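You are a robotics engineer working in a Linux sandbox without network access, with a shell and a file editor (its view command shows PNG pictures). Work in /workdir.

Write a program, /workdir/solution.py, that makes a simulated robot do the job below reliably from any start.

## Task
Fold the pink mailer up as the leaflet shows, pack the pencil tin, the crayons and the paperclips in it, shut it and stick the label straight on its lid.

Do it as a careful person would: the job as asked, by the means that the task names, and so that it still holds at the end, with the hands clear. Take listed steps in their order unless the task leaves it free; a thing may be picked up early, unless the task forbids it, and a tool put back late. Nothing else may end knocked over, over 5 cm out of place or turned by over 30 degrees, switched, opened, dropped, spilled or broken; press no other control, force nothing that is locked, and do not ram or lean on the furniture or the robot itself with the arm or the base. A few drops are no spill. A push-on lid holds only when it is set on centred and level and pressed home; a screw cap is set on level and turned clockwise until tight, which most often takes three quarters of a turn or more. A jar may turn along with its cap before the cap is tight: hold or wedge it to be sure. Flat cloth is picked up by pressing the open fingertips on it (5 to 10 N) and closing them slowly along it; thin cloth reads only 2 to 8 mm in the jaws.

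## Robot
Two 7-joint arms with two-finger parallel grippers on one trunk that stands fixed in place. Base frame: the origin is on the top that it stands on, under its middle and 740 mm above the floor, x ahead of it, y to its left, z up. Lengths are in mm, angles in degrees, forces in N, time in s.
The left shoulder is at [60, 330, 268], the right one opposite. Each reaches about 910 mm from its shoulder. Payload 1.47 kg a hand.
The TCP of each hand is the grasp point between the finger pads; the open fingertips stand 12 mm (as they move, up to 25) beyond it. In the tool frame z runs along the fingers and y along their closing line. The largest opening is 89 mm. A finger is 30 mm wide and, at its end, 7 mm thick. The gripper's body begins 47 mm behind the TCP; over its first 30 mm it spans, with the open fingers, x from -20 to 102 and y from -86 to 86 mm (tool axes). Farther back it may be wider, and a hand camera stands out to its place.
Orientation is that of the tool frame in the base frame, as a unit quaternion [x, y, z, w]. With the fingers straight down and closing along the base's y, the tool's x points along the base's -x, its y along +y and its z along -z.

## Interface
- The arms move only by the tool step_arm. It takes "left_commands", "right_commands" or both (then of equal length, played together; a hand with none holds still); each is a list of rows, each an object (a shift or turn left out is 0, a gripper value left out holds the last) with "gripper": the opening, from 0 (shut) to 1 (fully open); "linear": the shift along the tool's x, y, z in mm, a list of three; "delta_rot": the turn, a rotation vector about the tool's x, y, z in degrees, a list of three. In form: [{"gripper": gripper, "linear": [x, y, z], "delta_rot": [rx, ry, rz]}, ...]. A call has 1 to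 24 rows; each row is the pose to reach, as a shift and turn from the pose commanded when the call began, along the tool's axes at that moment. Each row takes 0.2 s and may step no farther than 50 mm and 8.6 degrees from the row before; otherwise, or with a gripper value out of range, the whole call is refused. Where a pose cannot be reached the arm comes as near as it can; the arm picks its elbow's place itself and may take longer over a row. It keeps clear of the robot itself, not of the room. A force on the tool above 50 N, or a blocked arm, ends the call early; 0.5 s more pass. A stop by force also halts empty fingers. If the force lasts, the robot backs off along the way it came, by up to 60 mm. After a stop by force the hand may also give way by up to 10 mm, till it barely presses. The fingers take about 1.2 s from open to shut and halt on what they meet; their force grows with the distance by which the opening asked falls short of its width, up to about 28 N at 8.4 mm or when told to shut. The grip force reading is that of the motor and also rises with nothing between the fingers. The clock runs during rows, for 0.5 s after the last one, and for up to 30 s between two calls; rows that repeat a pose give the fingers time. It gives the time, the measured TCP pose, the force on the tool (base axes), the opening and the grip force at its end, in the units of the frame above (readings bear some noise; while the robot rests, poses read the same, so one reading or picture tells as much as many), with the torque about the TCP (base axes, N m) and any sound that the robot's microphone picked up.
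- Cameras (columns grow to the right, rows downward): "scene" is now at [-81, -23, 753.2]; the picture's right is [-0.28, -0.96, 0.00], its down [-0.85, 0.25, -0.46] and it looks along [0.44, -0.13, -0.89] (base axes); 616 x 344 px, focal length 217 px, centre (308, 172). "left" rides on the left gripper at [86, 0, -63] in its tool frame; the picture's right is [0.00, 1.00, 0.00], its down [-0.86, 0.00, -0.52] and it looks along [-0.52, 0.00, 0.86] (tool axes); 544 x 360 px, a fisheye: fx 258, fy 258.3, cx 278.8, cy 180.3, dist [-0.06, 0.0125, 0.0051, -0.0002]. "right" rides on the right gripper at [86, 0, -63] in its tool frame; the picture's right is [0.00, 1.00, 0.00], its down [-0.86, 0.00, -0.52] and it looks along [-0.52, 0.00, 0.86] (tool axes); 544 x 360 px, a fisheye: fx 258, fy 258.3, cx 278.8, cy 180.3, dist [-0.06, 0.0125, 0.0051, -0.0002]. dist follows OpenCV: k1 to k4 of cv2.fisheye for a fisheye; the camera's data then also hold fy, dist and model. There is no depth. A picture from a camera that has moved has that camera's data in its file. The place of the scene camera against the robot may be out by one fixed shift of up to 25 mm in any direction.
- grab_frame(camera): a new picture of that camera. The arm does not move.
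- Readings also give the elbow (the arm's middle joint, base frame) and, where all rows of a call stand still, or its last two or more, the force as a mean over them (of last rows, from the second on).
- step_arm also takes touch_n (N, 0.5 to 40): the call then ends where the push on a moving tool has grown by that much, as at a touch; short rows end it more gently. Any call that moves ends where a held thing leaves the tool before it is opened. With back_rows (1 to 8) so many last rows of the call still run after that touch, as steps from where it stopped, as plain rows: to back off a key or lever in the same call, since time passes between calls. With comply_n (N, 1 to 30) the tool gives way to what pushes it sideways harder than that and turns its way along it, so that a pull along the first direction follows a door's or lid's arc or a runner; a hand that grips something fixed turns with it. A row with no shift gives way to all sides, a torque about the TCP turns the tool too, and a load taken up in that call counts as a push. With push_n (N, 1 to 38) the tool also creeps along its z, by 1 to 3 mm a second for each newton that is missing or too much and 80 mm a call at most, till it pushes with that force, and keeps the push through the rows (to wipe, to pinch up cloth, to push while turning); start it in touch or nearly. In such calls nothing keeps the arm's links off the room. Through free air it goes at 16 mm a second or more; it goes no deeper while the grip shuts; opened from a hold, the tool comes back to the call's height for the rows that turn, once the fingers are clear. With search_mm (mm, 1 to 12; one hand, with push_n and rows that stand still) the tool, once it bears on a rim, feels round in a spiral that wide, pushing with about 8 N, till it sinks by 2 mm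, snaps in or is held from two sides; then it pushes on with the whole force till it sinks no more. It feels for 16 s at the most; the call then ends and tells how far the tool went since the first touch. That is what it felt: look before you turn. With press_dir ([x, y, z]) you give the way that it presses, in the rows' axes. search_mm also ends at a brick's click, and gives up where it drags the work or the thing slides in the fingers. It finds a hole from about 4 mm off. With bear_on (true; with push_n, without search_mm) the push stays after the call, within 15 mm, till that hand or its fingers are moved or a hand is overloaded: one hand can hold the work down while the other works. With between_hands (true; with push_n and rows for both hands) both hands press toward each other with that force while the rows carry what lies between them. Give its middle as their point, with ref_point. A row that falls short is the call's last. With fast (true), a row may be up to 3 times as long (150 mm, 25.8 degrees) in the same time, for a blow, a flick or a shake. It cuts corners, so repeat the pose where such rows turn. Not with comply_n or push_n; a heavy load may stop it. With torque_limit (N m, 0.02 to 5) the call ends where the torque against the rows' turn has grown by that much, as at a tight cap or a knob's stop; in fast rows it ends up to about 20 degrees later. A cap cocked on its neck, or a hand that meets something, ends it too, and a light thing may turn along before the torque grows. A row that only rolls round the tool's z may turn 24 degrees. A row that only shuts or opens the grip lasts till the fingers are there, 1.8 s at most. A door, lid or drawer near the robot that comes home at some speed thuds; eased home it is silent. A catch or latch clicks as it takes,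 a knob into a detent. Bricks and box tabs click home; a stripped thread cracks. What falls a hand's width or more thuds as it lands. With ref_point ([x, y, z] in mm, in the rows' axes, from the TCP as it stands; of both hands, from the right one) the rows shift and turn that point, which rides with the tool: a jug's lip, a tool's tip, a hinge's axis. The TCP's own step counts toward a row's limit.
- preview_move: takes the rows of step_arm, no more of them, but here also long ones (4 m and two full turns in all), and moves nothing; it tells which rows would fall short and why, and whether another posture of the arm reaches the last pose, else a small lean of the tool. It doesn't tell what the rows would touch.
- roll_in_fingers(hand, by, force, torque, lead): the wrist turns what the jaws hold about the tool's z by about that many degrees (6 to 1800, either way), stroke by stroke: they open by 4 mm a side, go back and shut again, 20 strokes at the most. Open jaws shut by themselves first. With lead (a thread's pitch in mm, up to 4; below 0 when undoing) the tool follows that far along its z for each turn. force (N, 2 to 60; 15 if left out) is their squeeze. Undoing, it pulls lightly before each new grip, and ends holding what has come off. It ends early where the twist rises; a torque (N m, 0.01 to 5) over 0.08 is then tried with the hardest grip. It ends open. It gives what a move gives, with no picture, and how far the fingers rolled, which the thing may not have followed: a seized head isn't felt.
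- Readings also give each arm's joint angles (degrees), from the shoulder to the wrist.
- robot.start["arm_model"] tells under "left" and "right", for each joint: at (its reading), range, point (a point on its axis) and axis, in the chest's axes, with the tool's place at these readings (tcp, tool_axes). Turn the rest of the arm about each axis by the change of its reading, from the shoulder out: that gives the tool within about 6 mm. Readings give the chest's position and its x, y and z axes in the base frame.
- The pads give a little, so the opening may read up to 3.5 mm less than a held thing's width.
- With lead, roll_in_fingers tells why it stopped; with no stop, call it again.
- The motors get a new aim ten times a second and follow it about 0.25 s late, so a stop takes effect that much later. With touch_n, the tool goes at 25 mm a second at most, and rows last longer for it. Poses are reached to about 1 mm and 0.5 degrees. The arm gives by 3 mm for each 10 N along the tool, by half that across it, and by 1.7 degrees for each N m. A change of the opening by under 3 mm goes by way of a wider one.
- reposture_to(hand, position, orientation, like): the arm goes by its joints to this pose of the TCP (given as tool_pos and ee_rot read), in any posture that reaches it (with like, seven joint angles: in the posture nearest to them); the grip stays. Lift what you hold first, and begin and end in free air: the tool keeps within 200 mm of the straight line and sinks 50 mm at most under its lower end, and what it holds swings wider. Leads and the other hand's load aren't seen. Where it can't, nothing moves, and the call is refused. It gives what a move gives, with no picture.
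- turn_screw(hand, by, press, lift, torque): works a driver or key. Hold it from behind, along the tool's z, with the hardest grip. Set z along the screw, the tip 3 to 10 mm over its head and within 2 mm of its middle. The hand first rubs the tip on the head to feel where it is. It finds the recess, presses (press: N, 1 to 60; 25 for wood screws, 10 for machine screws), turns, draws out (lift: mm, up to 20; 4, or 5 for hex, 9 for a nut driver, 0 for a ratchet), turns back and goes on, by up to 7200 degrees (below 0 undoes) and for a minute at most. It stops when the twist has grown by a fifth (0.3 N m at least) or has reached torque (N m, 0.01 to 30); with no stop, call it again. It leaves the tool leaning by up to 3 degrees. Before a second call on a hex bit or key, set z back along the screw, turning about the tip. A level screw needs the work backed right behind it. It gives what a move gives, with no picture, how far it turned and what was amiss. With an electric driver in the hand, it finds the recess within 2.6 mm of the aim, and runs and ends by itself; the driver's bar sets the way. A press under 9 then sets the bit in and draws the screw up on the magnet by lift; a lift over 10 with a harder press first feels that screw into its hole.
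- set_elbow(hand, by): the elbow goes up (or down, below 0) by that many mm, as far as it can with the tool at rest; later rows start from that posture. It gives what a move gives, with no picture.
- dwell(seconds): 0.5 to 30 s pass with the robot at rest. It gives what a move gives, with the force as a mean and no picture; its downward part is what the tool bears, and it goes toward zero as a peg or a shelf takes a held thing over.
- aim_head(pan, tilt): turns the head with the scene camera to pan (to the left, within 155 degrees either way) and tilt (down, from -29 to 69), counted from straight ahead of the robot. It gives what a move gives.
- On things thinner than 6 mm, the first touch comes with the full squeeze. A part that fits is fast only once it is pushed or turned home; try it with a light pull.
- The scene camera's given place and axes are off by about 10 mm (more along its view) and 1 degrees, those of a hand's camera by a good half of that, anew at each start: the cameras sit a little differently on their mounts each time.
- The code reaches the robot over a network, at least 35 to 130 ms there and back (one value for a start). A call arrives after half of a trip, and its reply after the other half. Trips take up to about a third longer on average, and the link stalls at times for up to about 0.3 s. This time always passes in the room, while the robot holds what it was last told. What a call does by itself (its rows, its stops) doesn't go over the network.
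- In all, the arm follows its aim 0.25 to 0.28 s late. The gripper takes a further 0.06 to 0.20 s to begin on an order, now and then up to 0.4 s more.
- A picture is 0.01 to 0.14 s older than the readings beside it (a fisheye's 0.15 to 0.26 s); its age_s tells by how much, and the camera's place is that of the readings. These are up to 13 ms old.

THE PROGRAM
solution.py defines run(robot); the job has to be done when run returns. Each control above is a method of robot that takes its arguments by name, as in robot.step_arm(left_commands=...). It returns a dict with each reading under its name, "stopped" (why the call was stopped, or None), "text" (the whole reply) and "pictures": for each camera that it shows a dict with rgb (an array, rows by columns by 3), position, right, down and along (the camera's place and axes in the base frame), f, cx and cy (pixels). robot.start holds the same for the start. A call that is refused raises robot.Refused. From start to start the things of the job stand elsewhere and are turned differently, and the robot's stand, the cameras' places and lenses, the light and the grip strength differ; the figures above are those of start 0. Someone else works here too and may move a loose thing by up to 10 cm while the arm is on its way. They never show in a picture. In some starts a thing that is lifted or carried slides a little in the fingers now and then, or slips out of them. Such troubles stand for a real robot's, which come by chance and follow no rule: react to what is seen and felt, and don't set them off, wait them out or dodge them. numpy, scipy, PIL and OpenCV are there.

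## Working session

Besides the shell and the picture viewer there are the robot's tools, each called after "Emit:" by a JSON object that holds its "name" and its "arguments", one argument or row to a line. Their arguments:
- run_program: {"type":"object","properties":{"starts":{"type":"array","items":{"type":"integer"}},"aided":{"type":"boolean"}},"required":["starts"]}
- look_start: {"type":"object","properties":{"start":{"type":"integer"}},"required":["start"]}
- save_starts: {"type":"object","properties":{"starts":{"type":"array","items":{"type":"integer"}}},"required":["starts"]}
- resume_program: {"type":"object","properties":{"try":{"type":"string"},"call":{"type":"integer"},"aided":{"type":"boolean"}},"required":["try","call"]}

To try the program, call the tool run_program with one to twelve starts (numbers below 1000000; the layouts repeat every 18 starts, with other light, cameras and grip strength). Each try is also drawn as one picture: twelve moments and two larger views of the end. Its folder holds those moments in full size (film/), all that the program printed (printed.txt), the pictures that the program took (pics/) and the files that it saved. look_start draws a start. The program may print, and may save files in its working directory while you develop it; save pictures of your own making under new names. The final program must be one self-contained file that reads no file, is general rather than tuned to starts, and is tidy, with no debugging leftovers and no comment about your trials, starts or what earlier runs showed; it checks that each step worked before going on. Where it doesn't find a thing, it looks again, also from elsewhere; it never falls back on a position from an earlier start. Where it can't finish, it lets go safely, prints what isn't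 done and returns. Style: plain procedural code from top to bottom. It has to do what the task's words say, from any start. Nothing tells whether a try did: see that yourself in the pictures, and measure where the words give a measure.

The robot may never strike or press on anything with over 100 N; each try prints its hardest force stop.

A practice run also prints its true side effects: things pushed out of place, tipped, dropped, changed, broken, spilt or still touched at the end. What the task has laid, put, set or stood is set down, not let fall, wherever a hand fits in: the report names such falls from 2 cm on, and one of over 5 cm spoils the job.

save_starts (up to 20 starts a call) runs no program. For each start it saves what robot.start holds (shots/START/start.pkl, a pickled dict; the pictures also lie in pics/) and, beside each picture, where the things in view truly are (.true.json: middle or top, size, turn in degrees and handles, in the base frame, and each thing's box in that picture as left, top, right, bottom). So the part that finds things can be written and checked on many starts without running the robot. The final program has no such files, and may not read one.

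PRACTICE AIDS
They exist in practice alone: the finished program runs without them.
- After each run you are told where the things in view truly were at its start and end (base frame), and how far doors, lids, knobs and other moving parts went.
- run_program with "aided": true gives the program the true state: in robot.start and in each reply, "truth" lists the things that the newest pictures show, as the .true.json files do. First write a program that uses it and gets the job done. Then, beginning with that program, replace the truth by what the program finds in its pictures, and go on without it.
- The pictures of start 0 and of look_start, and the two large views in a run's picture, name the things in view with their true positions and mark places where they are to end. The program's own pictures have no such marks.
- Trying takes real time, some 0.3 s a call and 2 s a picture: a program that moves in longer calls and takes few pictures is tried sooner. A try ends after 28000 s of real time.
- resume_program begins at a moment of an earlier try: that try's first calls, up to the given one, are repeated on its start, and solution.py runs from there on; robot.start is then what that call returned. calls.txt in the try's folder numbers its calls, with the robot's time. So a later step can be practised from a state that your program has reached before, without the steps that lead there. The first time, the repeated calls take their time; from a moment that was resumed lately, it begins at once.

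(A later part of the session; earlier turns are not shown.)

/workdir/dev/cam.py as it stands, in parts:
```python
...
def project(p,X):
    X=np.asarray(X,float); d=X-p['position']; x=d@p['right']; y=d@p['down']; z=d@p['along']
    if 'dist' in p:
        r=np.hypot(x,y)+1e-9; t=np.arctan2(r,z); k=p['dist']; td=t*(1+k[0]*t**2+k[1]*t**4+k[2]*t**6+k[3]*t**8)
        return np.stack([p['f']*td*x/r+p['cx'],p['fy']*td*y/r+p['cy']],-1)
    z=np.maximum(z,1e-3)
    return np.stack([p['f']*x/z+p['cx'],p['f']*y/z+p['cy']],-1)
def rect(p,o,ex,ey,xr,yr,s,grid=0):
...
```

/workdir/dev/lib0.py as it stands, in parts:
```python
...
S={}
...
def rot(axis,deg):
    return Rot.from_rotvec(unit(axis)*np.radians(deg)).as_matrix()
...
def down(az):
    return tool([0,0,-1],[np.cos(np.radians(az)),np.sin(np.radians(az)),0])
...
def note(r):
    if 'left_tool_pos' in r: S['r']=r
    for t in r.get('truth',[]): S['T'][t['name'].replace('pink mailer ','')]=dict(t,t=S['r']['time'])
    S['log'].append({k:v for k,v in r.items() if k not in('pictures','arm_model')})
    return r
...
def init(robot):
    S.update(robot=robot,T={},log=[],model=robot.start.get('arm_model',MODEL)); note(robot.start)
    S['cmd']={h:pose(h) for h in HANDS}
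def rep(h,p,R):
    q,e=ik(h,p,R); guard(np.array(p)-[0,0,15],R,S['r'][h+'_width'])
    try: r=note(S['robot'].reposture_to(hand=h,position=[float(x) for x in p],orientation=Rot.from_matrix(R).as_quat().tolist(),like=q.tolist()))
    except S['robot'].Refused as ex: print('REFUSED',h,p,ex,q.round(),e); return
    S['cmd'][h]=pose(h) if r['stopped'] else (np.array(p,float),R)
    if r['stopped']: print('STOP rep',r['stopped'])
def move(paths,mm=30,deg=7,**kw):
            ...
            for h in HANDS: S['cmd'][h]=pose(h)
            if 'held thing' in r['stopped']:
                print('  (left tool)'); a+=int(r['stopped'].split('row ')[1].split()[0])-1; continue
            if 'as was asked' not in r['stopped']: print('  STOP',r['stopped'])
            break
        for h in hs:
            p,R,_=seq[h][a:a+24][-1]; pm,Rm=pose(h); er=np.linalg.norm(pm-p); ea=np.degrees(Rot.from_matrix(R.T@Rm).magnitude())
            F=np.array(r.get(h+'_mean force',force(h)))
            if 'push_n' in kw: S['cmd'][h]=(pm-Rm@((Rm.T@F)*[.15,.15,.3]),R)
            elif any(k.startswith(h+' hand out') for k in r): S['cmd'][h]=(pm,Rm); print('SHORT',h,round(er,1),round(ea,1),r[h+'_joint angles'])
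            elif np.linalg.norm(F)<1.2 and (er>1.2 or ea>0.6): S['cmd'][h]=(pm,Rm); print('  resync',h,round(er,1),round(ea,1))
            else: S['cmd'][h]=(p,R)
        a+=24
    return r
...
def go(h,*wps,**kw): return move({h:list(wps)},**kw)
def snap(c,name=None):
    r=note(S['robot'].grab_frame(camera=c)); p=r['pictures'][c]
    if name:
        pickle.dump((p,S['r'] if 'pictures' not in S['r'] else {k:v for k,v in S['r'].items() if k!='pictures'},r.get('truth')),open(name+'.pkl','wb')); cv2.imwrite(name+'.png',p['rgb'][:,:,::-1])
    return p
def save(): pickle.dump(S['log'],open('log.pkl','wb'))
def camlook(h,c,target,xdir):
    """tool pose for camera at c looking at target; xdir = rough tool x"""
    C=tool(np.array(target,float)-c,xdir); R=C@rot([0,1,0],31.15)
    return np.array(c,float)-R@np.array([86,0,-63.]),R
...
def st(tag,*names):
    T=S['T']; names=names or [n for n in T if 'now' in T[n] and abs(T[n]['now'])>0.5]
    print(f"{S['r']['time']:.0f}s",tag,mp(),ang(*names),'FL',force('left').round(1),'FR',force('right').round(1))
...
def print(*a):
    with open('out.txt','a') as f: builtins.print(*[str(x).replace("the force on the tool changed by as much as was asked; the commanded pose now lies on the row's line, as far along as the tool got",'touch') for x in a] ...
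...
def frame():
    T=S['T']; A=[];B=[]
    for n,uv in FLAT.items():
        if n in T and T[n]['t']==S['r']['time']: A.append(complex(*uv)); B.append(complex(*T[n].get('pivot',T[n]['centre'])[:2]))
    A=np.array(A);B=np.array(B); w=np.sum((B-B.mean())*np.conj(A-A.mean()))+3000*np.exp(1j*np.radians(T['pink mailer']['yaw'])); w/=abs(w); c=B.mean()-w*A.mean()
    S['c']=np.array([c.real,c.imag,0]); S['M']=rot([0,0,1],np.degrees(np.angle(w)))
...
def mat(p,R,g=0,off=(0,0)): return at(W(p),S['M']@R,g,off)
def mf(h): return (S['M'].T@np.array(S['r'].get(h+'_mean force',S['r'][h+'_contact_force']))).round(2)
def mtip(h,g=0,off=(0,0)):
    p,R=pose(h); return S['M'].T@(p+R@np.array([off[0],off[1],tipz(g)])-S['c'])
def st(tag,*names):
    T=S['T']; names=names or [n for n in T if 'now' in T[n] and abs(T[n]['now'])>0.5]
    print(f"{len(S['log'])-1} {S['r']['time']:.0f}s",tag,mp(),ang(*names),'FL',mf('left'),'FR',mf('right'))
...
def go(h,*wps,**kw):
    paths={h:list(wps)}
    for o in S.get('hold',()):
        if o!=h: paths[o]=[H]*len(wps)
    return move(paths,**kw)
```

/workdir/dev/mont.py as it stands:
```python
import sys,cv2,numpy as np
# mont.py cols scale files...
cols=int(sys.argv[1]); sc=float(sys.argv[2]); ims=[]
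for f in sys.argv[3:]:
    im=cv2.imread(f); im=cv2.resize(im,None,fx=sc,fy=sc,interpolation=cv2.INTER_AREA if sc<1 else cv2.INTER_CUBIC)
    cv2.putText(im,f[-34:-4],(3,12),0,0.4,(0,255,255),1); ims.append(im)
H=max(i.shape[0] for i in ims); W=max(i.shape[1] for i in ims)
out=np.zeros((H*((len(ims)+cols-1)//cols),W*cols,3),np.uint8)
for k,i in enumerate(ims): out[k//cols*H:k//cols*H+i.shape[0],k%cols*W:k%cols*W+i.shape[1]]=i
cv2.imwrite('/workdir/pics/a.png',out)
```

```bash
cd /workdir; python3 - <<'E'
import pickle,numpy as np
from scipy.spatial.transform import Rotation as Rot
def tipz(g): return 12+np.sqrt(55**2-(g/2-9.035)**2)-42.04
for i,r in enumerate(pickle.load(open('runs/011_start0/log.pkl','rb'))):
    if 'time' in r and 4<i<28:
        p=np.array(r['right_tool_pos']);R=Rot.from_quat(r['right_ee_rot']).as_matrix(); g=r['right_width']
        print(i,g,(p+R@[0,-g/2-7,tipz(g)]).round(1),(p+R@[0,g/2,tipz(g)]).round(1),np.degrees(np.arcsin(R[2,:2])).round(1),r.get('right_mean force'),r['right_joint angles'])
E
cd runs/011_start0; python3 /workdir/dev/mont.py 3 1 $(ls pics/*left.png | tail -3)
```

```text
5 78.0 [ 333.5 -146.1    9. ] [ 418.4 -143.9    6.7] [ 0.1 -1.5] [0.49, -0.13, -0.6] [29.5, 6.9, 0.4, 148.8, 1.7, 25.6, -63.0]
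6 78.0 [ 333.7 -145.6    3.3] [ 418.6 -143.4    1. ] [ 0.1 -1.5] None [29.4, 8.1, 0.5, 148.7, 1.7, 24.5, -63.0]
7 78.9 [ 333.  -146.     2.8] [ 4.189e+02 -1.438e+02  2.000e-01] [-0.1 -1.7] [-0.57, -2.1, 7.67] [29.3, 8.3, 0.5, 148.5, 1.8, 24.7, -63.2]
8 75.6 [ 335.  -145.4    3.1] [ 417.5 -143.3    0.5] [-0.1 -1.8] [-2.23, -1.55, 8.1] [29.3, 8.2, 0.6, 148.3, 1.8, 25.2, -63.2]
9 71.8 [ 337.1 -145.1    2.9] [ 415.8 -143.1    0.6] [-0.1 -1.7] [-0.59, -0.62, 6.61] [29.5, 8.0, 0.5, 148.3, 1.4, 25.2, -62.8]
10 68.4 [ 339.7 -144.8    3.2] [ 415.  -142.8    0.7] [ 0.  -1.9] [0.8, -0.47, 7.59] [29.3, 8.0, 0.6, 148.0, 1.8, 25.7, -63.3]
12 68.4 [ 339.7 -144.8    2.9] [ 415.1 -142.9    4.4] [-0.   1.1] [1.07, -1.87, 9.08] [30.5, 6.5, -0.2, 150.6, -1.6, 21.9, -59.7]
13 66.0 [ 339.4 -144.9    2.8] [ 412.2 -143.2    7.7] [0.  3.8] [-1.22, -0.82, 7.97] [31.6, 5.0, -1.1, 152.9, -5.4, 18.8, -55.9]
14 67.8 [ 337.1 -144.7    1.4] [ 411.7 -142.7    6.6] [0.2 4. ] None [31.5, 5.2, -0.9, 153.3, -5.3, 18.2, -55.9]
15 67.2 [ 337.6 -144.8    0.5] [ 411.1 -142.8   11. ] [0.  8.1] [-3.42, 0.27, 7.94] [33.7, 3.9, -3.7, 156.1, -15.5, 13.4, -46.7]
16 66.9 [ 338.3 -145.1   -0.5] [ 410.2 -143.    16.6] [ 0.1 13.4] [-1.9, -0.26, 4.66] [37.0, 2.9, -9.7, 158.2, -37.7, 8.5, -27.4]
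17 66.9 [ 338.1 -145.2   -1.3] [ 408.2 -143.2   22. ] [ 0.1 18.4] [-1.27, -0.24, 3.04] [39.4, 2.7, -14.7, 157.5, -65.5, 7.0, -2.4]
18 66.6 [ 339.  -145.9   -1.1] [ 406.3 -143.9   28.5] [-0.1 23.7] [-0.68, -0.39, 2.49] [41.1, 2.0, -15.6, 156.2, -89.3, 8.9, 21.6]
19 66.0 [ 339.1 -145.    -0.7] [ 403.2 -143.2   34.2] [ 0.  28.6] [0.57, -0.03, 1.56] [42.4, 0.8, -14.1, 156.3, -103.7, 12.6, 38.0]
20 66.0 [ 339.1 -145.6   -0.4] [ 399.9 -143.9   39.9] [-0.3 33.5] [-0.11, -0.9, 1.8] [44.1, -0.6, -12.1, 157.9, -111.9, 17.9, 48.8]
21 66.0 [ 3.396e+02 -1.451e+02  1.000e-01] [ 396.6 -143.7   45.7] [ 0.1 38.6] [0.38, 0.49, 1.69] [45.9, -1.8, -10.1, 160.0, -117.8, 23.6, 58.0]
22 66.0 [ 3.395e+02 -1.455e+02  2.000e-01] [ 392.4 -144.    50.5] [-0.4 43.5] [0.36, -1.0, 2.39] [48.1, -2.4, -7.7, 162.3, -119.8, 30.4, 63.7]
23 66.0 [ 339.3 -145.3    0.6] [ 387.5 -144.    55.4] [-0.  48.6] [0.95, -0.21, 2.22] [50.3, -2.4, -5.2, 164.7, -121.4, 37.6, 69.6]
24 66.0 [ 339.3 -145.4    0.9] [ 382.7 -144.2   59.6] [-0.1 53.5] [0.87, 0.09, 1.97] [52.8, -1.1, -2.5, 166.5, -120.7, 44.9, 74.1]
26 84.7 [ 337.7 -146.     4.2] [ 392.2 -144.4   77.9] [-0.1 53.5] [0.03, 0.09, 0.45] [51.6, -2.5, -3.5, 165.9, -121.4, 43.4, 72.1]
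27 84.7 [ 337.7 -146.     4.2] [ 392.2 -144.4   77.9] [-0.1 53.5] [0.37, 0.03, 0.82] [51.6, -2.5, -3.5, 165.9, -121.4, 43.4, 72.1]
```

View /workdir/pics/a.png

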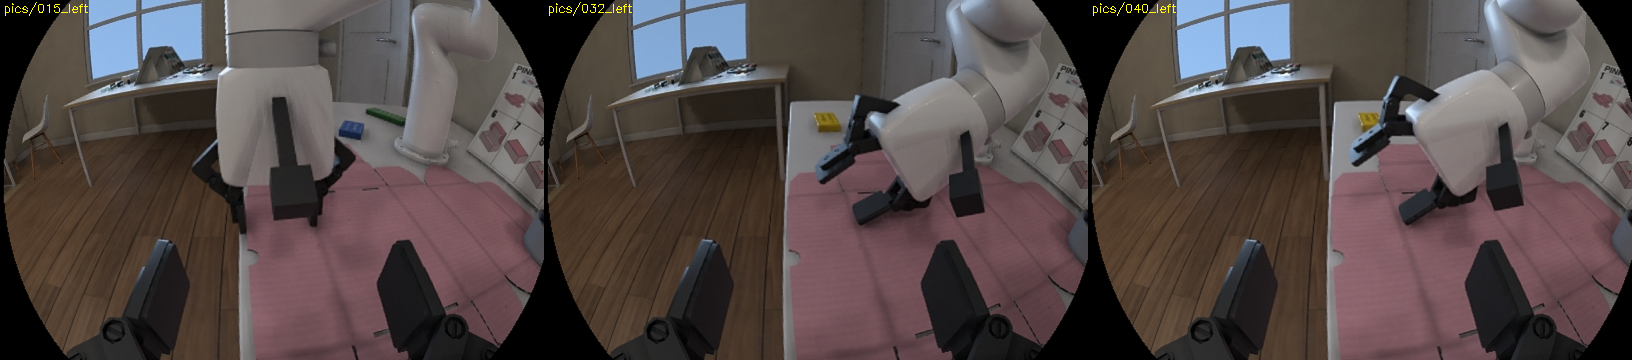

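```bash
cd /workdir; python3 - <<'E'
s=open('dev/lib0.py').read()
s=s.replace("S['cmd'][h]=(pm-Rm@((Rm.T@F)*[.15,.15,.3]),R)","S['cmd'][h]=(p,R)")
open('dev/lib0.py','w').write(s)
E
cat > dev/e4.py <<'E'
def run(robot):
    init(robot); frame()
    rep('left',*camlook('left',[400,80,190],[380,-130,60],[0,0,1])); snap('left'); frame()
    h='right'; u=-50
    R0=down(0)   # tool y = -v : finger at -y is A (towards +v)
    def P(a,g,z,v=-61): return mat([u,v,z],rot([1,0,0],1.6-a)@R0,g,(0,-g/2-7))
    def more():
        g=S['r']['right_width']; print('     ',g,S['r']['right_grip_force'],S['r']['right_wrist_torque'],mtip(h,g,(0,-g/2-7)).round(1),mtip(h,g,(0,g/2)).round(1))
    rep(h,*P(0,89,100)[:2])
    go(h,P(0,85,10,-50.5),H,H); go(h,P(0,85,-5,-50.5),mm=2,touch_n=3); st('touch'); more()
    go(h,H,H,H,H,push_n=25); st('press'); more()
    for g in (80,76,72):
        go(h,(None,None,g),H,H,H,push_n=25); st(f'g {g}'); more()
    g=S['r']['right_width']; z=mtip(h,g,(0,-g/2-7))
    S['cmd'][h]=P(0,g,3,-54)[:2]
    for a in (3,6,10,15,20,25,30,35,40,45,50):
        go(h,P(a,g,3,-54)[:2]+(72-a/12,),H,H,H,push_n=25,deg=2); st(f'a {a}'); more()
        if S['T']['front wall']['now']<1: break
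    snap('left')
    go(h,(S['cmd'][h][0]+[0,0,15],None,89),H,H,H,H); st('open')
    for i in range(3): note(robot.dwell(seconds=5)); st('wait')
    snap('left')
    save()
E
cat dev/lib0.py dev/e4.py > solution.py
```

```text
(no output)
```

Emit:
{"name": "run_program", "arguments": {
  "starts": [0],
  "aided": true
}}

```text
start 0: the program ran to its end; ended at 51 s after 19 calls; force stops 0; side effects: order box is still touched; picture: runs/012_start0/film.png
truly, at the start (base frame, mm): pink mailer middle [274.0, -97.0, 2.0], turned 91.0 degrees; pencil tin middle [30.0, -553.0, 8.0], turned -59.0 degrees; pink mailer inside top [270.0, -97.0, 3.0], turned 91.0 degrees; crayons middle [338.0, -481.0, 9.0], turned -88.0 degrees; paperclips middle [189.0, -430.0, 8.0], turned 61.0 degrees; label middle [266.0, 286.0, 75.0], turned 62.0 degrees; pink mailer front wall middle [376.0, -94.0, 2.0], turned to 0.0 degrees (shut 90.0, open 0.0); pink mailer right front ear middle [371.0, 39.0, 2.0], turned to -0.0 degrees (shut 90.0, open 0.0); pink mailer right outer wall middle [271.0, 49.0, 2.0], turned to -0.0 degrees (shut 90.0, open 0.0); pink mailer left front ear middle [378.0, -228.0, 2.0], turned to -0.0 degrees (shut 90.0, open 0.0); pink mailer right wall top middle [270.0, 90.0, 2.0], turned to 0.0 degrees (shut 90.0, open 0.0); pink mailer right inner wall middle [269.0, 130.0, 2.0], turned to 0.0 degrees (shut 90.0, open 0.0); pink mailer left outer wall middle [278.0, -243.0, 2.0], turned to -0.0 degrees (shut 90.0, open 0.0); pink mailer back wall middle [173.0, -100.0, 2.0], turned to -0.0 degrees (shut 90.0, open 0.0); pink mailer right back ear middle [171.0, 34.0, 2.0], turned to 0.0 degrees (shut 90.0, open 0.0); pink mailer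 left wall top middle [279.0, -284.0, 2.0], turned to 0.0 degrees (shut 90.0, open 0.0)
truly, at the end (base frame, mm): pink mailer middle [273.0, -96.0, 2.0], turned 91.0 degrees; pencil tin middle [30.0, -553.0, 8.0], turned -59.0 degrees; pink mailer inside top [269.0, -97.0, 3.0], turned 91.0 degrees; crayons middle [338.0, -481.0, 9.0], turned -88.0 degrees; paperclips middle [189.0, -430.0, 8.0], turned 61.0 degrees; label middle [266.0, 286.0, 75.0], turned 62.0 degrees; pink mailer front wall middle [374.0, -94.0, 2.0], turned to 0.0 degrees (shut 90.0, open 0.0); pink mailer left front ear middle [376.0, -228.0, 2.0], turned to 0.1 degrees (shut 90.0, open 0.0); pink mailer right front ear middle [369.0, 40.0, 2.0], turned to 0.0 degrees (shut 90.0, open 0.0); pink mailer left outer wall middle [276.0, -242.0, 2.0], turned to 0.0 degrees (shut 90.0, open 0.0); pink mailer right outer wall middle [269.0, 49.0, 2.0], turned to 0.0 degrees (shut 90.0, open 0.0); pink mailer left wall top middle [277.0, -283.0, 2.0], turned to -0.0 degrees (shut 90.0, open 0.0); pink mailer right wall top middle [268.0, 90.0, 2.0], turned to -0.1 degrees (shut 90.0, open 0.0); pink mailer right inner wall middle [267.0, 131.0, 2.0], turned to -0.0 degrees (shut 90.0, open 0.0); pink mailer left inner wall middle [278.0, -324.0, 2.0], turned to -0.0 degrees (shut 90.0, open 0.0); pink mailer back wall middle [171.0, -99.0, 2.0], turned to -0.0 degrees (shut 90.0, open 0.0)
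truly, parts that move: pink mailer front wall turns from 90 (shut) to 0 (open) degrees: 0 at the start, 0 to 6.1 on the way, 0 at the end; pink mailer right front ear turns from 90 (shut) to 0 (open) degrees: -0 at the start, -0 to -0 on the way, 0 at the end; pink mailer right outer wall turns from 90 (shut) to 0 (open) degrees: -0 at the start, -0 to 0.1 on the way, 0 at the end; pink mailer left front ear turns from 90 (shut) to 0 (open) degrees: -0 at the start, -0 to 0.1 on the way, 0.1 at the end; pink mailer right wall top turns from 90 (shut) to 0 (open) degrees: 0 at the start, -0.1 to 0 on the way, -0.1 at the end; pink mailer right inner wall turns from 90 (shut) to 0 (open) degrees: 0 at the start, 0 to 0 on the way, -0 at the end; pink mailer left outer wall turns from 90 (shut) to 0 (open) degrees: -0 at the start, -0 to 0.4 on the way, 0 at the end; pink mailer back wall turns from 90 (shut) to 0 (open) degrees: -0 at the start, -0 to -0 on the way, -0 at the end
```

```bash
/workdir/o
```

```text
13:46
runs/012_start0
5 10s touch [274.0, -97.0, 2.0] yaw 91.0 tilt 0  FL [-0.29  0.41 -0.3 ] FR [-0.49  0.51  1.1 ]
      85.1 1.1 [0.0, 0.06, 0.0] [-50.2 -50.8   3.4] [ -50.4 -142.8    0.8]
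6 12s press [275.0, -97.0, 2.0] yaw 91.0 tilt 0  FL [ 0.05  0.15 -0.14] FR [-5.07  3.91 21.23]
      89.7 13.0 [-0.07, 0.63, 0.09] [-49.9 -50.    3. ] [ -50.1 -146.7   -0.7]
7 18s g 80 [277.0, -97.0, 2.0] yaw 92.0 tilt 0  FL [-0.06  0.36 -0.12] FR [-5.    3.47 24.97]
      84.5 13.3 [-0.07, 0.49, -0.18] [-49.5 -54.4   2.6] [ -50.  -145.8   -0.2]
8 24s g 76 [278.0, -96.0, 2.0] yaw 92.0 tilt 0  FL [ 0.01 -0.03  0.01] FR [-5.76  2.08 24.85]
      81.2 12.6 [-0.13, 0.3, -0.15] [-49.5 -56.7   2.9] [ -49.9 -144.9    0.4]
9 26s g 72 [279.0, -96.0, 2.0] yaw 92.0 tilt 0  FL [ 0.13  0.23 -0.05] FR [-5.16  0.77 25.59]
      77.4 15.4 [-0.2, 0.44, -0.14] [-49.5 -59.2   2.9] [ -49.9 -143.6    0.2]
10 28s a 3 [279.0, -96.0, 2.0] yaw 92.0 tilt 0 front wall=2 FL [ 0.1  -0.16  0.06] FR [-5.61 -0.87 24.4 ]
      78.7 18.3 [-0.16, 0.99, 0.14] [-49.1 -57.7   2.1] [ -49.4 -143.4    2.4]
11 29s a 6 [279.0, -96.0, 2.0] yaw 92.0 tilt 0 front wall=5 FL [ 0.06 -0.13 -0.04] FR [-7.25 -2.18 26.12]
      78.7 21.4 [-0.22, 1.09, 0.13] [-49.2 -57.7   1.5] [ -49.4 -143.2    6.6]
12 31s a 10 [279.0, -96.0, 2.0] yaw 92.0 tilt 0 front wall=6 FL [ 0.2   0.09 -0.01] FR [-6.15 -3.16 22.31]
      80.6 25.1 [-0.11, 0.81, -0.09] [-48.4 -57.2  -2.6] [ -49.2 -144.     9.1]
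13 33s a 15 [275.0, -96.0, 2.0] yaw 92.0 tilt 0  FL [0.02 0.06 0.08] FR [-1.56  4.36 18.39]
      76.0 11.1 [-0.05, -0.19, -0.06] [-48.3 -58.2 -15.1] [ -48.4 -138.7    4.8]
15 35s open [273.0, -97.0, 2.0] yaw 91.0 tilt 0  FL [0.02 0.2  0.18] FR [-0.67 -0.94  2.91]
16 40s wait [273.0, -97.0, 2.0] yaw 91.0 tilt 0  FL [ 0.06 -0.08  0.08] FR [-0.38 -0.92  2.96]
17 46s wait [273.0, -97.0, 2.0] yaw 91.0 tilt 0  FL [-0.12 -0.06  0.13] FR [-0.29 -0.81  2.95]
18 51s wait [273.0, -96.0, 2.0] yaw 91.0 tilt 0  FL [-0.01 -0.07 -0.04] FR [-0.4  -0.81  3.15]
```

```bash
cd /workdir; python3 - <<'E'
import cv2,glob,numpy as np
fs=sorted(glob.glob('runs/012_start0/pics/*left.png'))[-2:]+['runs/011_start0/pics/032_left.png']
ims=[cv2.resize(cv2.imread(f)[60:260,150:370],None,fx=2.4,fy=2.4,interpolation=cv2.INTER_CUBIC) for f in fs]
cv2.imwrite('pics/a.png',(255*(np.hstack(ims)/255)**0.6).astype(np.uint8))
E
```

```text
(no output)
```

View /workdir/pics/a.png

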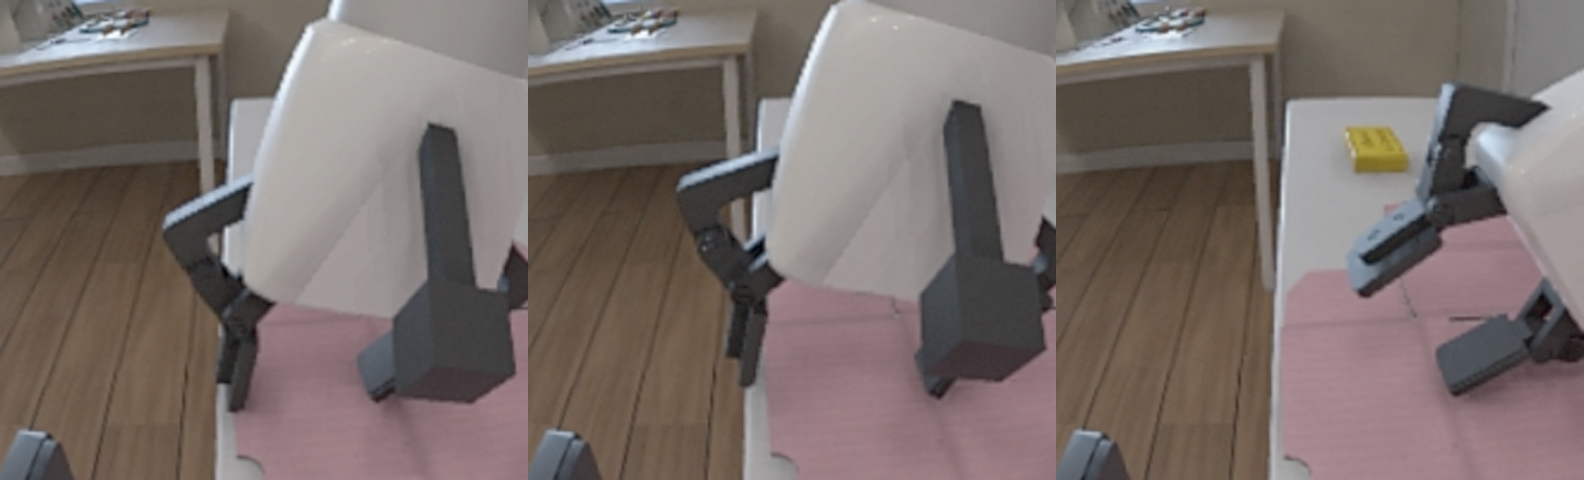

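```bash
cd /workdir; cat > dev/e5.py <<'E'
def run(robot):
    init(robot); frame()
    u=30
    R=rot([1,0,0],-25)@down(90)
    rep('left',*mat([u,25,120],R)[:2])
    go('left',mat([u,25,15],R,0,(15,0))); go('left',mat([u,40,10],R,0,(15,0))); go('left',mat([u,40,-5],R,0,(15,0)),mm=2,touch_n=5); go('left',H,H,H,H,push_n=22,bear_on=True); st('hold'); print(mtip('left',0,(15,0)))
    h='right'; R0=down(180)  # tool y=+v ; B at -y
    def P(v,z,a=3): return mat([u,v,z],rot([1,0,0],a)@R0,89,(0,-44.5))
    def more():
        g=S['r']['right_width']; print('     ',g,mtip(h,g,(0,-g/2)).round(1))
    rep(h,*P(-146,80)[:2]); frame()
    go(h,P(-143,8)); go(h,P(-143,-4),mm=2,touch_n=2); st('touch'); more()
    z=mtip(h,89,(0,-44.5))[2]
    v=-140
    while v<-132:
        go(h,P(v,z),H,H,H); st(f'v {v}'); more()
        if mf(h)[1]<-8: break
        v+=1
    r0=-v-64
    for a in (2,4,7,10,15,20,25,30,35,40,50,60):
        go(h,P(-64-r0*np.cos(np.radians(a)),z+r0*np.sin(np.radians(a))),H,H,H,mm=3); st(f'a {a}'); more()
        if S['T']['front wall']['now']<1 and a>3: break
    p=S['cmd'][h][0]
    go(h,(p+[30,0,10],),H,H,mm=3); st('off')
    for i in range(3): note(robot.dwell(seconds=5)); st('wait')
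    snap('scene')
    print(S['r']['left_joint angles'],S['r']['right_joint angles'])
    save()
E
cat dev/lib0.py dev/e5.py > solution.py
```

```text
(no output)
```

Emit:
{"name": "run_program", "arguments": {
  "starts": [0],
  "aided": true
}}

```text
start 0: the program ran to its end; ended at 64 s after 32 calls; force stops 0; side effects: order box is still touched; picture: runs/013_start0/film.png
truly, at the start (base frame, mm): pink mailer middle [274.0, -97.0, 2.0], turned 91.0 degrees; pencil tin middle [30.0, -553.0, 8.0], turned -59.0 degrees; pink mailer inside top [270.0, -97.0, 3.0], turned 91.0 degrees; crayons middle [338.0, -481.0, 9.0], turned -88.0 degrees; paperclips middle [189.0, -430.0, 8.0], turned 61.0 degrees; label middle [266.0, 286.0, 75.0], turned 62.0 degrees; pink mailer front wall middle [376.0, -94.0, 2.0], turned to 0.0 degrees (shut 90.0, open 0.0); pink mailer right front ear middle [371.0, 39.0, 2.0], turned to -0.0 degrees (shut 90.0, open 0.0); pink mailer right outer wall middle [271.0, 49.0, 2.0], turned to -0.0 degrees (shut 90.0, open 0.0); pink mailer left front ear middle [378.0, -228.0, 2.0], turned to -0.0 degrees (shut 90.0, open 0.0); pink mailer right wall top middle [270.0, 90.0, 2.0], turned to 0.0 degrees (shut 90.0, open 0.0); pink mailer right inner wall middle [269.0, 130.0, 2.0], turned to 0.0 degrees (shut 90.0, open 0.0); pink mailer left outer wall middle [278.0, -243.0, 2.0], turned to -0.0 degrees (shut 90.0, open 0.0); pink mailer back wall middle [173.0, -100.0, 2.0], turned to -0.0 degrees (shut 90.0, open 0.0); pink mailer right back ear middle [171.0, 34.0, 2.0], turned to 0.0 degrees (shut 90.0, open 0.0); pink mailer left wall top middle [279.0, -284.0, 2.0], turned to 0.0 degrees (shut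 90.0, open 0.0)
truly, at the end (base frame, mm): pink mailer middle [276.0, -100.0, 2.0], turned 91.0 degrees; pencil tin middle [30.0, -553.0, 8.0], turned -59.0 degrees; pink mailer inside top [272.0, -100.0, 3.0], turned 91.0 degrees; crayons middle [338.0, -481.0, 9.0], turned -88.0 degrees; paperclips middle [189.0, -430.0, 8.0], turned 61.0 degrees; label middle [266.0, 286.0, 75.0], turned 62.0 degrees; pink mailer back wall middle [174.0, -102.0, 2.0], turned to 0.0 degrees (shut 90.0, open 0.0); pink mailer front wall middle [377.0, -97.0, 6.0], turned to 6.5 degrees (shut 90.0, open 0.0); pink mailer right outer wall middle [272.0, 46.0, 2.0], turned to 0.0 degrees (shut 90.0, open 0.0); pink mailer right back ear middle [173.0, 32.0, 2.0], turned to 0.0 degrees (shut 90.0, open 0.0); pink mailer right front ear middle [373.0, 37.0, 6.0], turned to -0.0 degrees (shut 90.0, open 0.0); pink mailer right wall top middle [271.0, 87.0, 2.0], turned to -0.0 degrees (shut 90.0, open 0.0); pink mailer lid middle [75.0, -105.0, 2.0], turned to -0.0 degrees (shut 90.0, open 0.0); pink mailer left back ear middle [179.0, -236.0, 2.0], turned to 0.0 degrees (shut 90.0, open 0.0); pink mailer left outer wall middle [280.0, -246.0, 2.0], turned to 0.0 degrees (shut 90.0, open 0.0); pink mailer left front ear middle [379.0, -231.0, 6.0], turned to -0.0 degrees (shut 90.0, open 0.0)
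truly, parts that move: pink mailer front wall turns from 90 (shut) to 0 (open) degrees: 0 at the start, 0 to 24.1 on the way, 6.5 at the end; pink mailer right front ear turns from 90 (shut) to 0 (open) degrees: -0 at the start, -0 to -0 on the way, -0 at the end; pink mailer right outer wall turns from 90 (shut) to 0 (open) degrees: -0 at the start, -0 to -0 on the way, 0 at the end; pink mailer left front ear turns from 90 (shut) to 0 (open) degrees: -0 at the start, -0 to -0 on the way, -0 at the end; pink mailer right wall top turns from 90 (shut) to 0 (open) degrees: 0 at the start, 0 to 0 on the way, -0 at the end; pink mailer right inner wall turns from 90 (shut) to 0 (open) degrees: 0 at the start, 0 to 0 on the way, 0 at the end; pink mailer left outer wall turns from 90 (shut) to 0 (open) degrees: -0 at the start, -0 to -0 on the way, 0 at the end; pink mailer back wall turns from 90 (shut) to 0 (open) degrees: -0 at the start, -0 to -0 on the way, 0 at the end
```

```bash
/workdir/o
```

```text
13:49
runs/013_start0
5 7s hold [275.0, -99.0, 2.0] yaw 91.0 tilt 0  FL [ 5.81  4.91 17.65] FR [ 0.07  0.17 -0.17]
[27.95992719 38.27267951  2.52746971]
8 13s touch [276.0, -99.0, 2.0] yaw 91.0 tilt 0  FL [ 5.63  5.67 20.3 ] FR [ 0.29 -0.41  1.2 ]
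      89.1 [  30.1 -143.8    0.5]
9 15s v -140 [276.0, -99.0, 2.0] yaw 91.0 tilt 0  FL [ 5.42  5.42 20.25] FR [-0.19  0.03  0.15]
      89.1 [  30.2 -139.1    0.6]
10 16s v -139 [276.0, -99.0, 2.0] yaw 91.0 tilt 0  FL [ 5.44  5.2  20.22] FR [-0.6  -1.45  0.01]
      89.1 [  30.3 -138.7    0.8]
11 18s v -138 [276.0, -99.0, 2.0] yaw 91.0 tilt 0  FL [ 5.53  5.04 20.11] FR [ 0.57 -3.02 -0.46]
      89.1 [  30.1 -138.5    1.3]
12 19s v -137 [276.0, -99.0, 2.0] yaw 91.0 tilt 0  FL [ 5.36  5.34 20.32] FR [-0.15 -4.21 -0.04]
      89.1 [  30.1 -138.5    1.3]
13 20s v -136 [276.0, -99.0, 2.0] yaw 91.0 tilt 0 front wall=1 FL [ 5.08  5.26 19.84] FR [-0.62 -5.5  -0.41]
      89.1 [  30.2 -138.5    1.4]
14 22s v -135 [276.0, -99.0, 2.0] yaw 91.0 tilt 0 front wall=1 FL [ 5.44  5.29 20.2 ] FR [-0.89 -6.77 -0.5 ]
      89.1 [  30.1 -138.4    1.8]
15 23s v -134 [276.0, -99.0, 2.0] yaw 91.0 tilt 0 front wall=2 FL [ 5.23  5.58 20.29] FR [-1.08 -8.23  0.23]
      89.0 [  30.1 -138.4    3. ]
16 24s a 2 [276.0, -99.0, 2.0] yaw 91.0 tilt 0 front wall=3 FL [ 5.04  5.1  20.14] FR [-0.72 -8.82 -0.53]
      89.0 [  30.2 -138.2    4.8]
17 26s a 4 [276.0, -99.0, 2.0] yaw 91.0 tilt 0 front wall=5 FL [ 5.36  5.14 20.12] FR [-0.2  -9.   -0.73]
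      89.0 [  30.1 -137.9    6.8]
18 27s a 7 [276.0, -99.0, 2.0] yaw 91.0 tilt 0 front wall=8 FL [ 5.14  5.4  19.99] FR [-0.83 -8.35 -0.43]
      89.0 [  30.  -137.8   10.4]
19 29s a 10 [276.0, -99.0, 2.0] yaw 91.0 tilt 0 front wall=10 FL [ 5.11  5.16 19.87] FR [-0.26 -8.97 -1.  ]
      89.0 [  30.  -137.1   13.2]
20 30s a 15 [276.0, -99.0, 2.0] yaw 91.0 tilt 0 front wall=15 FL [ 5.16  5.19 20.37] FR [-0.37 -8.9  -1.52]
      89.0 [  30.  -135.7   19.9]
21 32s a 20 [276.0, -99.0, 2.0] yaw 91.0 tilt 0 front wall=19 FL [ 4.99  5.22 20.16] FR [-1.23 -8.28 -1.18]
      89.0 [  30.1 -133.8   25.1]
22 34s a 25 [276.0, -99.0, 2.0] yaw 91.0 tilt 0 front wall=24 FL [ 4.86  5.61 20.37] FR [-1.27 -8.06 -0.26]
      89.0 [  30.1 -131.    31.8]
23 36s a 30 [276.0, -99.0, 2.0] yaw 91.0 tilt 0 front wall=6 FL [ 4.44  5.41 19.73] FR [ 0.18 -0.39  0.24]
      88.7 [  29.9 -123.9   34.7]
24 38s a 35 [276.0, -99.0, 2.0] yaw 91.0 tilt 0 front wall=6 FL [ 4.54  5.12 19.79] FR [ 0.04 -0.15 -0.28]
      88.7 [  30.8 -121.    40.5]
25 39s a 40 [276.0, -99.0, 2.0] yaw 91.0 tilt 0 front wall=6 FL [ 4.6   5.19 19.89] FR [ 0.06  0.25 -0.02]
      88.7 [  30.  -116.9   45.1]
26 42s a 50 [276.0, -99.0, 2.0] yaw 91.0 tilt 0 front wall=6 FL [ 4.76  5.18 19.84] FR [-0.05 -0.18 -0.24]
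      88.7 [  30.4 -108.2   53.8]
27 44s a 60 [276.0, -99.0, 2.0] yaw 91.0 tilt 0 front wall=6 FL [ 5.03  5.48 22.14] FR [-0.17 -0.18  0.31]
      88.7 [ 30.  -97.9  60.5]
28 47s off [276.0, -99.0, 2.0] yaw 91.0 tilt 0 front wall=6 FL [ 4.62  5.21 22.6 ] FR [ 0.15 -0.16 -0.02]
29 52s wait [276.0, -100.0, 2.0] yaw 91.0 tilt 0 front wall=6 FL [ 4.68  5.12 22.48] FR [ 0.01 -0.   -0.07]
30 58s wait [276.0, -100.0, 2.0] yaw 91.0 tilt 0 front wall=6 FL [ 4.46  4.99 22.08] FR [ 0.    0.16 -0.05]
31 63s wait [276.0, -100.0, 2.0] yaw 91.0 tilt 0 front wall=6 FL [ 4.77  5.31 22.34] FR [-0.04  0.   -0.09]
[55.0, 15.5, 17.2, 137.1, -58.0, 33.7, -56.4] [31.0, 2.0, 9.4, 140.6, 2.4, 39.8, 127.2]
```

```bash
cd /workdir
python3 - <<'E'
import sys; sys.path.insert(0,'dev')
from cam import *
ims=[]
for s in range(18):
    p=pickle.load(open(f'shots/{s}/start.pkl','rb'))['pictures']['scene']
    im=rect(p,[0,0,0],[0,-1,0],[-1,0,0],(-800,800),(-720,340),0.2,200)
    hsv=cv2.cvtColor(rect(p,[0,0,0],[0,1,0],[1,0,0],(-200,200),(300,700),1),cv2.COLOR_BGR2HSV)
    wood=((hsv[...,0]>4)&(hsv[...,0]<22)&(hsv[...,1]>70)).mean(1)
    print(s,300+np.argmax(wood>0.5),end='; ')
    cv2.putText(im,str(s),(5,200),0,0.7,(0,0,255),2); ims.append(im)
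cv2.imwrite('pics/a.png',np.vstack([np.hstack(ims[i*6:i*6+6]) for i in range(3)]))
E
MUJOCO_GL=osmesa python3 -c "
import mujoco
m=mujoco.MjModel.from_xml_string('<mujoco><worldbody><geom size=\"1\"/></worldbody></mujoco>'); r=mujoco.Renderer(m); print('osmesa ok')" 2>&1 | tail -1; MUJOCO_GL=egl python3 -c "
import mujoco
m=mujoco.MjModel.from_xml_string('<mujoco><worldbody><geom size=\"1\"/></worldbody></mujoco>'); r=mujoco.Renderer(m); print('egl ok')" 2>&1 | tail -1
```

```text
0 451; 1 417; 2 421; 3 495; 4 436; 5 434; 6 401; 7 441; 8 397; 9 434; 10 417; 11 441; 12 419; 13 468; 14 453; 15 300; 16 388; 17 465; AttributeError: 'NoneType' object has no attribute 'glGetError'
AttributeError: 'NoneType' object has no attribute 'eglQueryString'
```

View /workdir/pics/a.png

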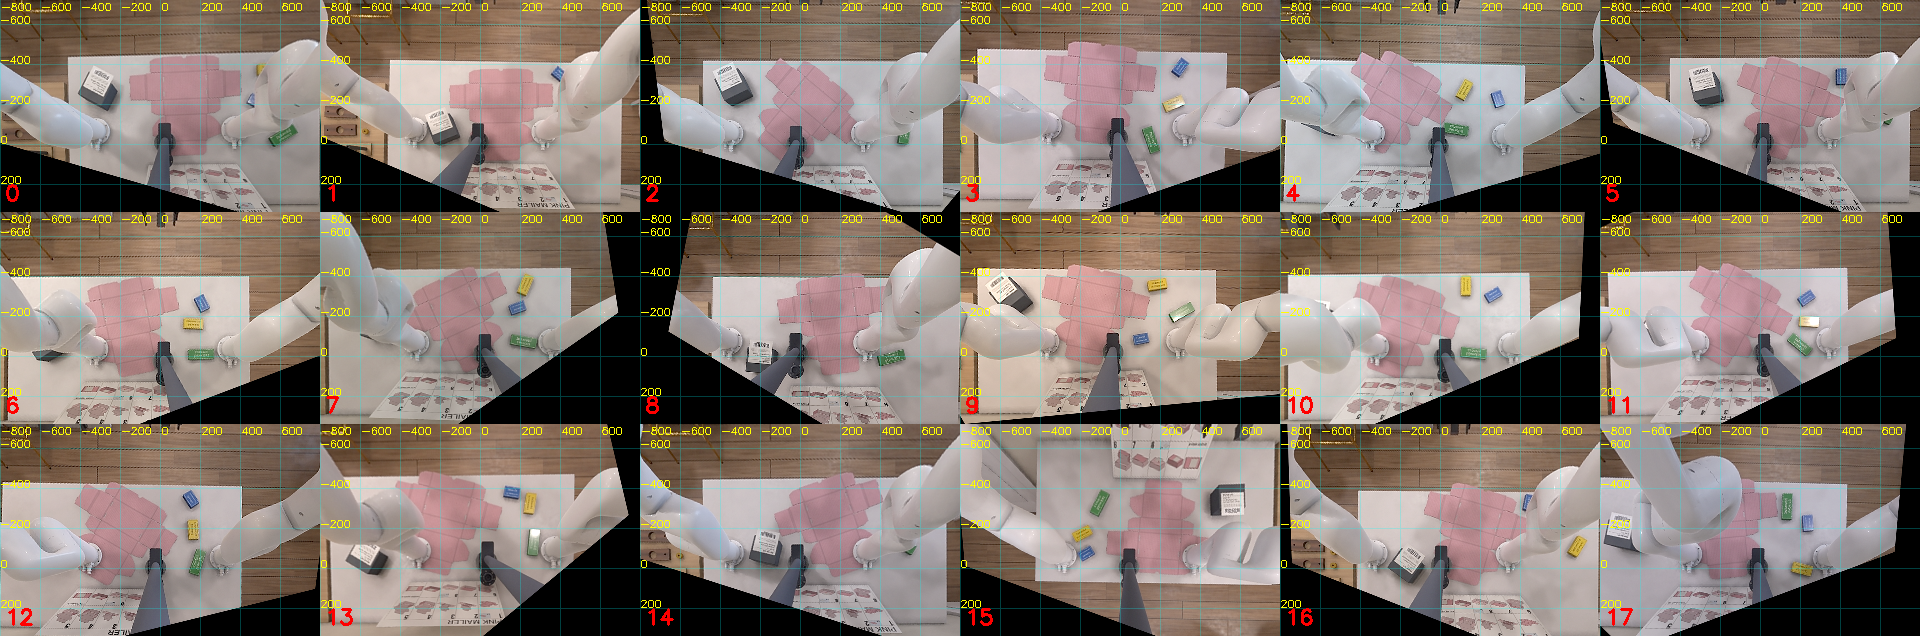

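```bash
cd /workdir; python3 - <<'E'
import sys; sys.path.insert(0,'dev')
from cam import *
L=lambda n: pickle.load(open(f'runs/005_start0/{n}.pkl','rb'))[0]
ims=[]
for n in ('pole','top0','top1'):
    p=L(n); print(p['position'])
    im=np.ascontiguousarray(p['rgb'][:,:,::-1]); im=(255*(im/255)**0.6).astype(np.uint8); im=cv2.resize(im,None,fx=3,fy=3,interpolation=cv2.INTER_CUBIC)
    t=np.linspace(0,6.3,40)
    cv2.polylines(im,[(project(p,np.c_[50*np.cos(t),50*np.sin(t),0*t])*3).astype(np.int32)],0,(0,255,0))
    for x in (0,):
        for z in range(0,500,50):
            q=(project(p,[x,0,z])*3).astype(int); cv2.circle(im,tuple(q),2,(0,255,255),-1); cv2.putText(im,str(z),tuple(q),0,0.4,(0,255,255))
    c=(project(p,[0,0,60])*3).astype(int); x0=max(0,c[0]-250); y0=min(max(0,c[1]-180),1080-500)
    ims.append(im[y0:y0+500,x0:x0+500])
cv2.imwrite('pics/a.png',np.hstack(ims))
E
```

```text
[330.2 202.4 301.3]
[274.4 -95.8 400.6]
[153.3 -95.1 349.4]
```

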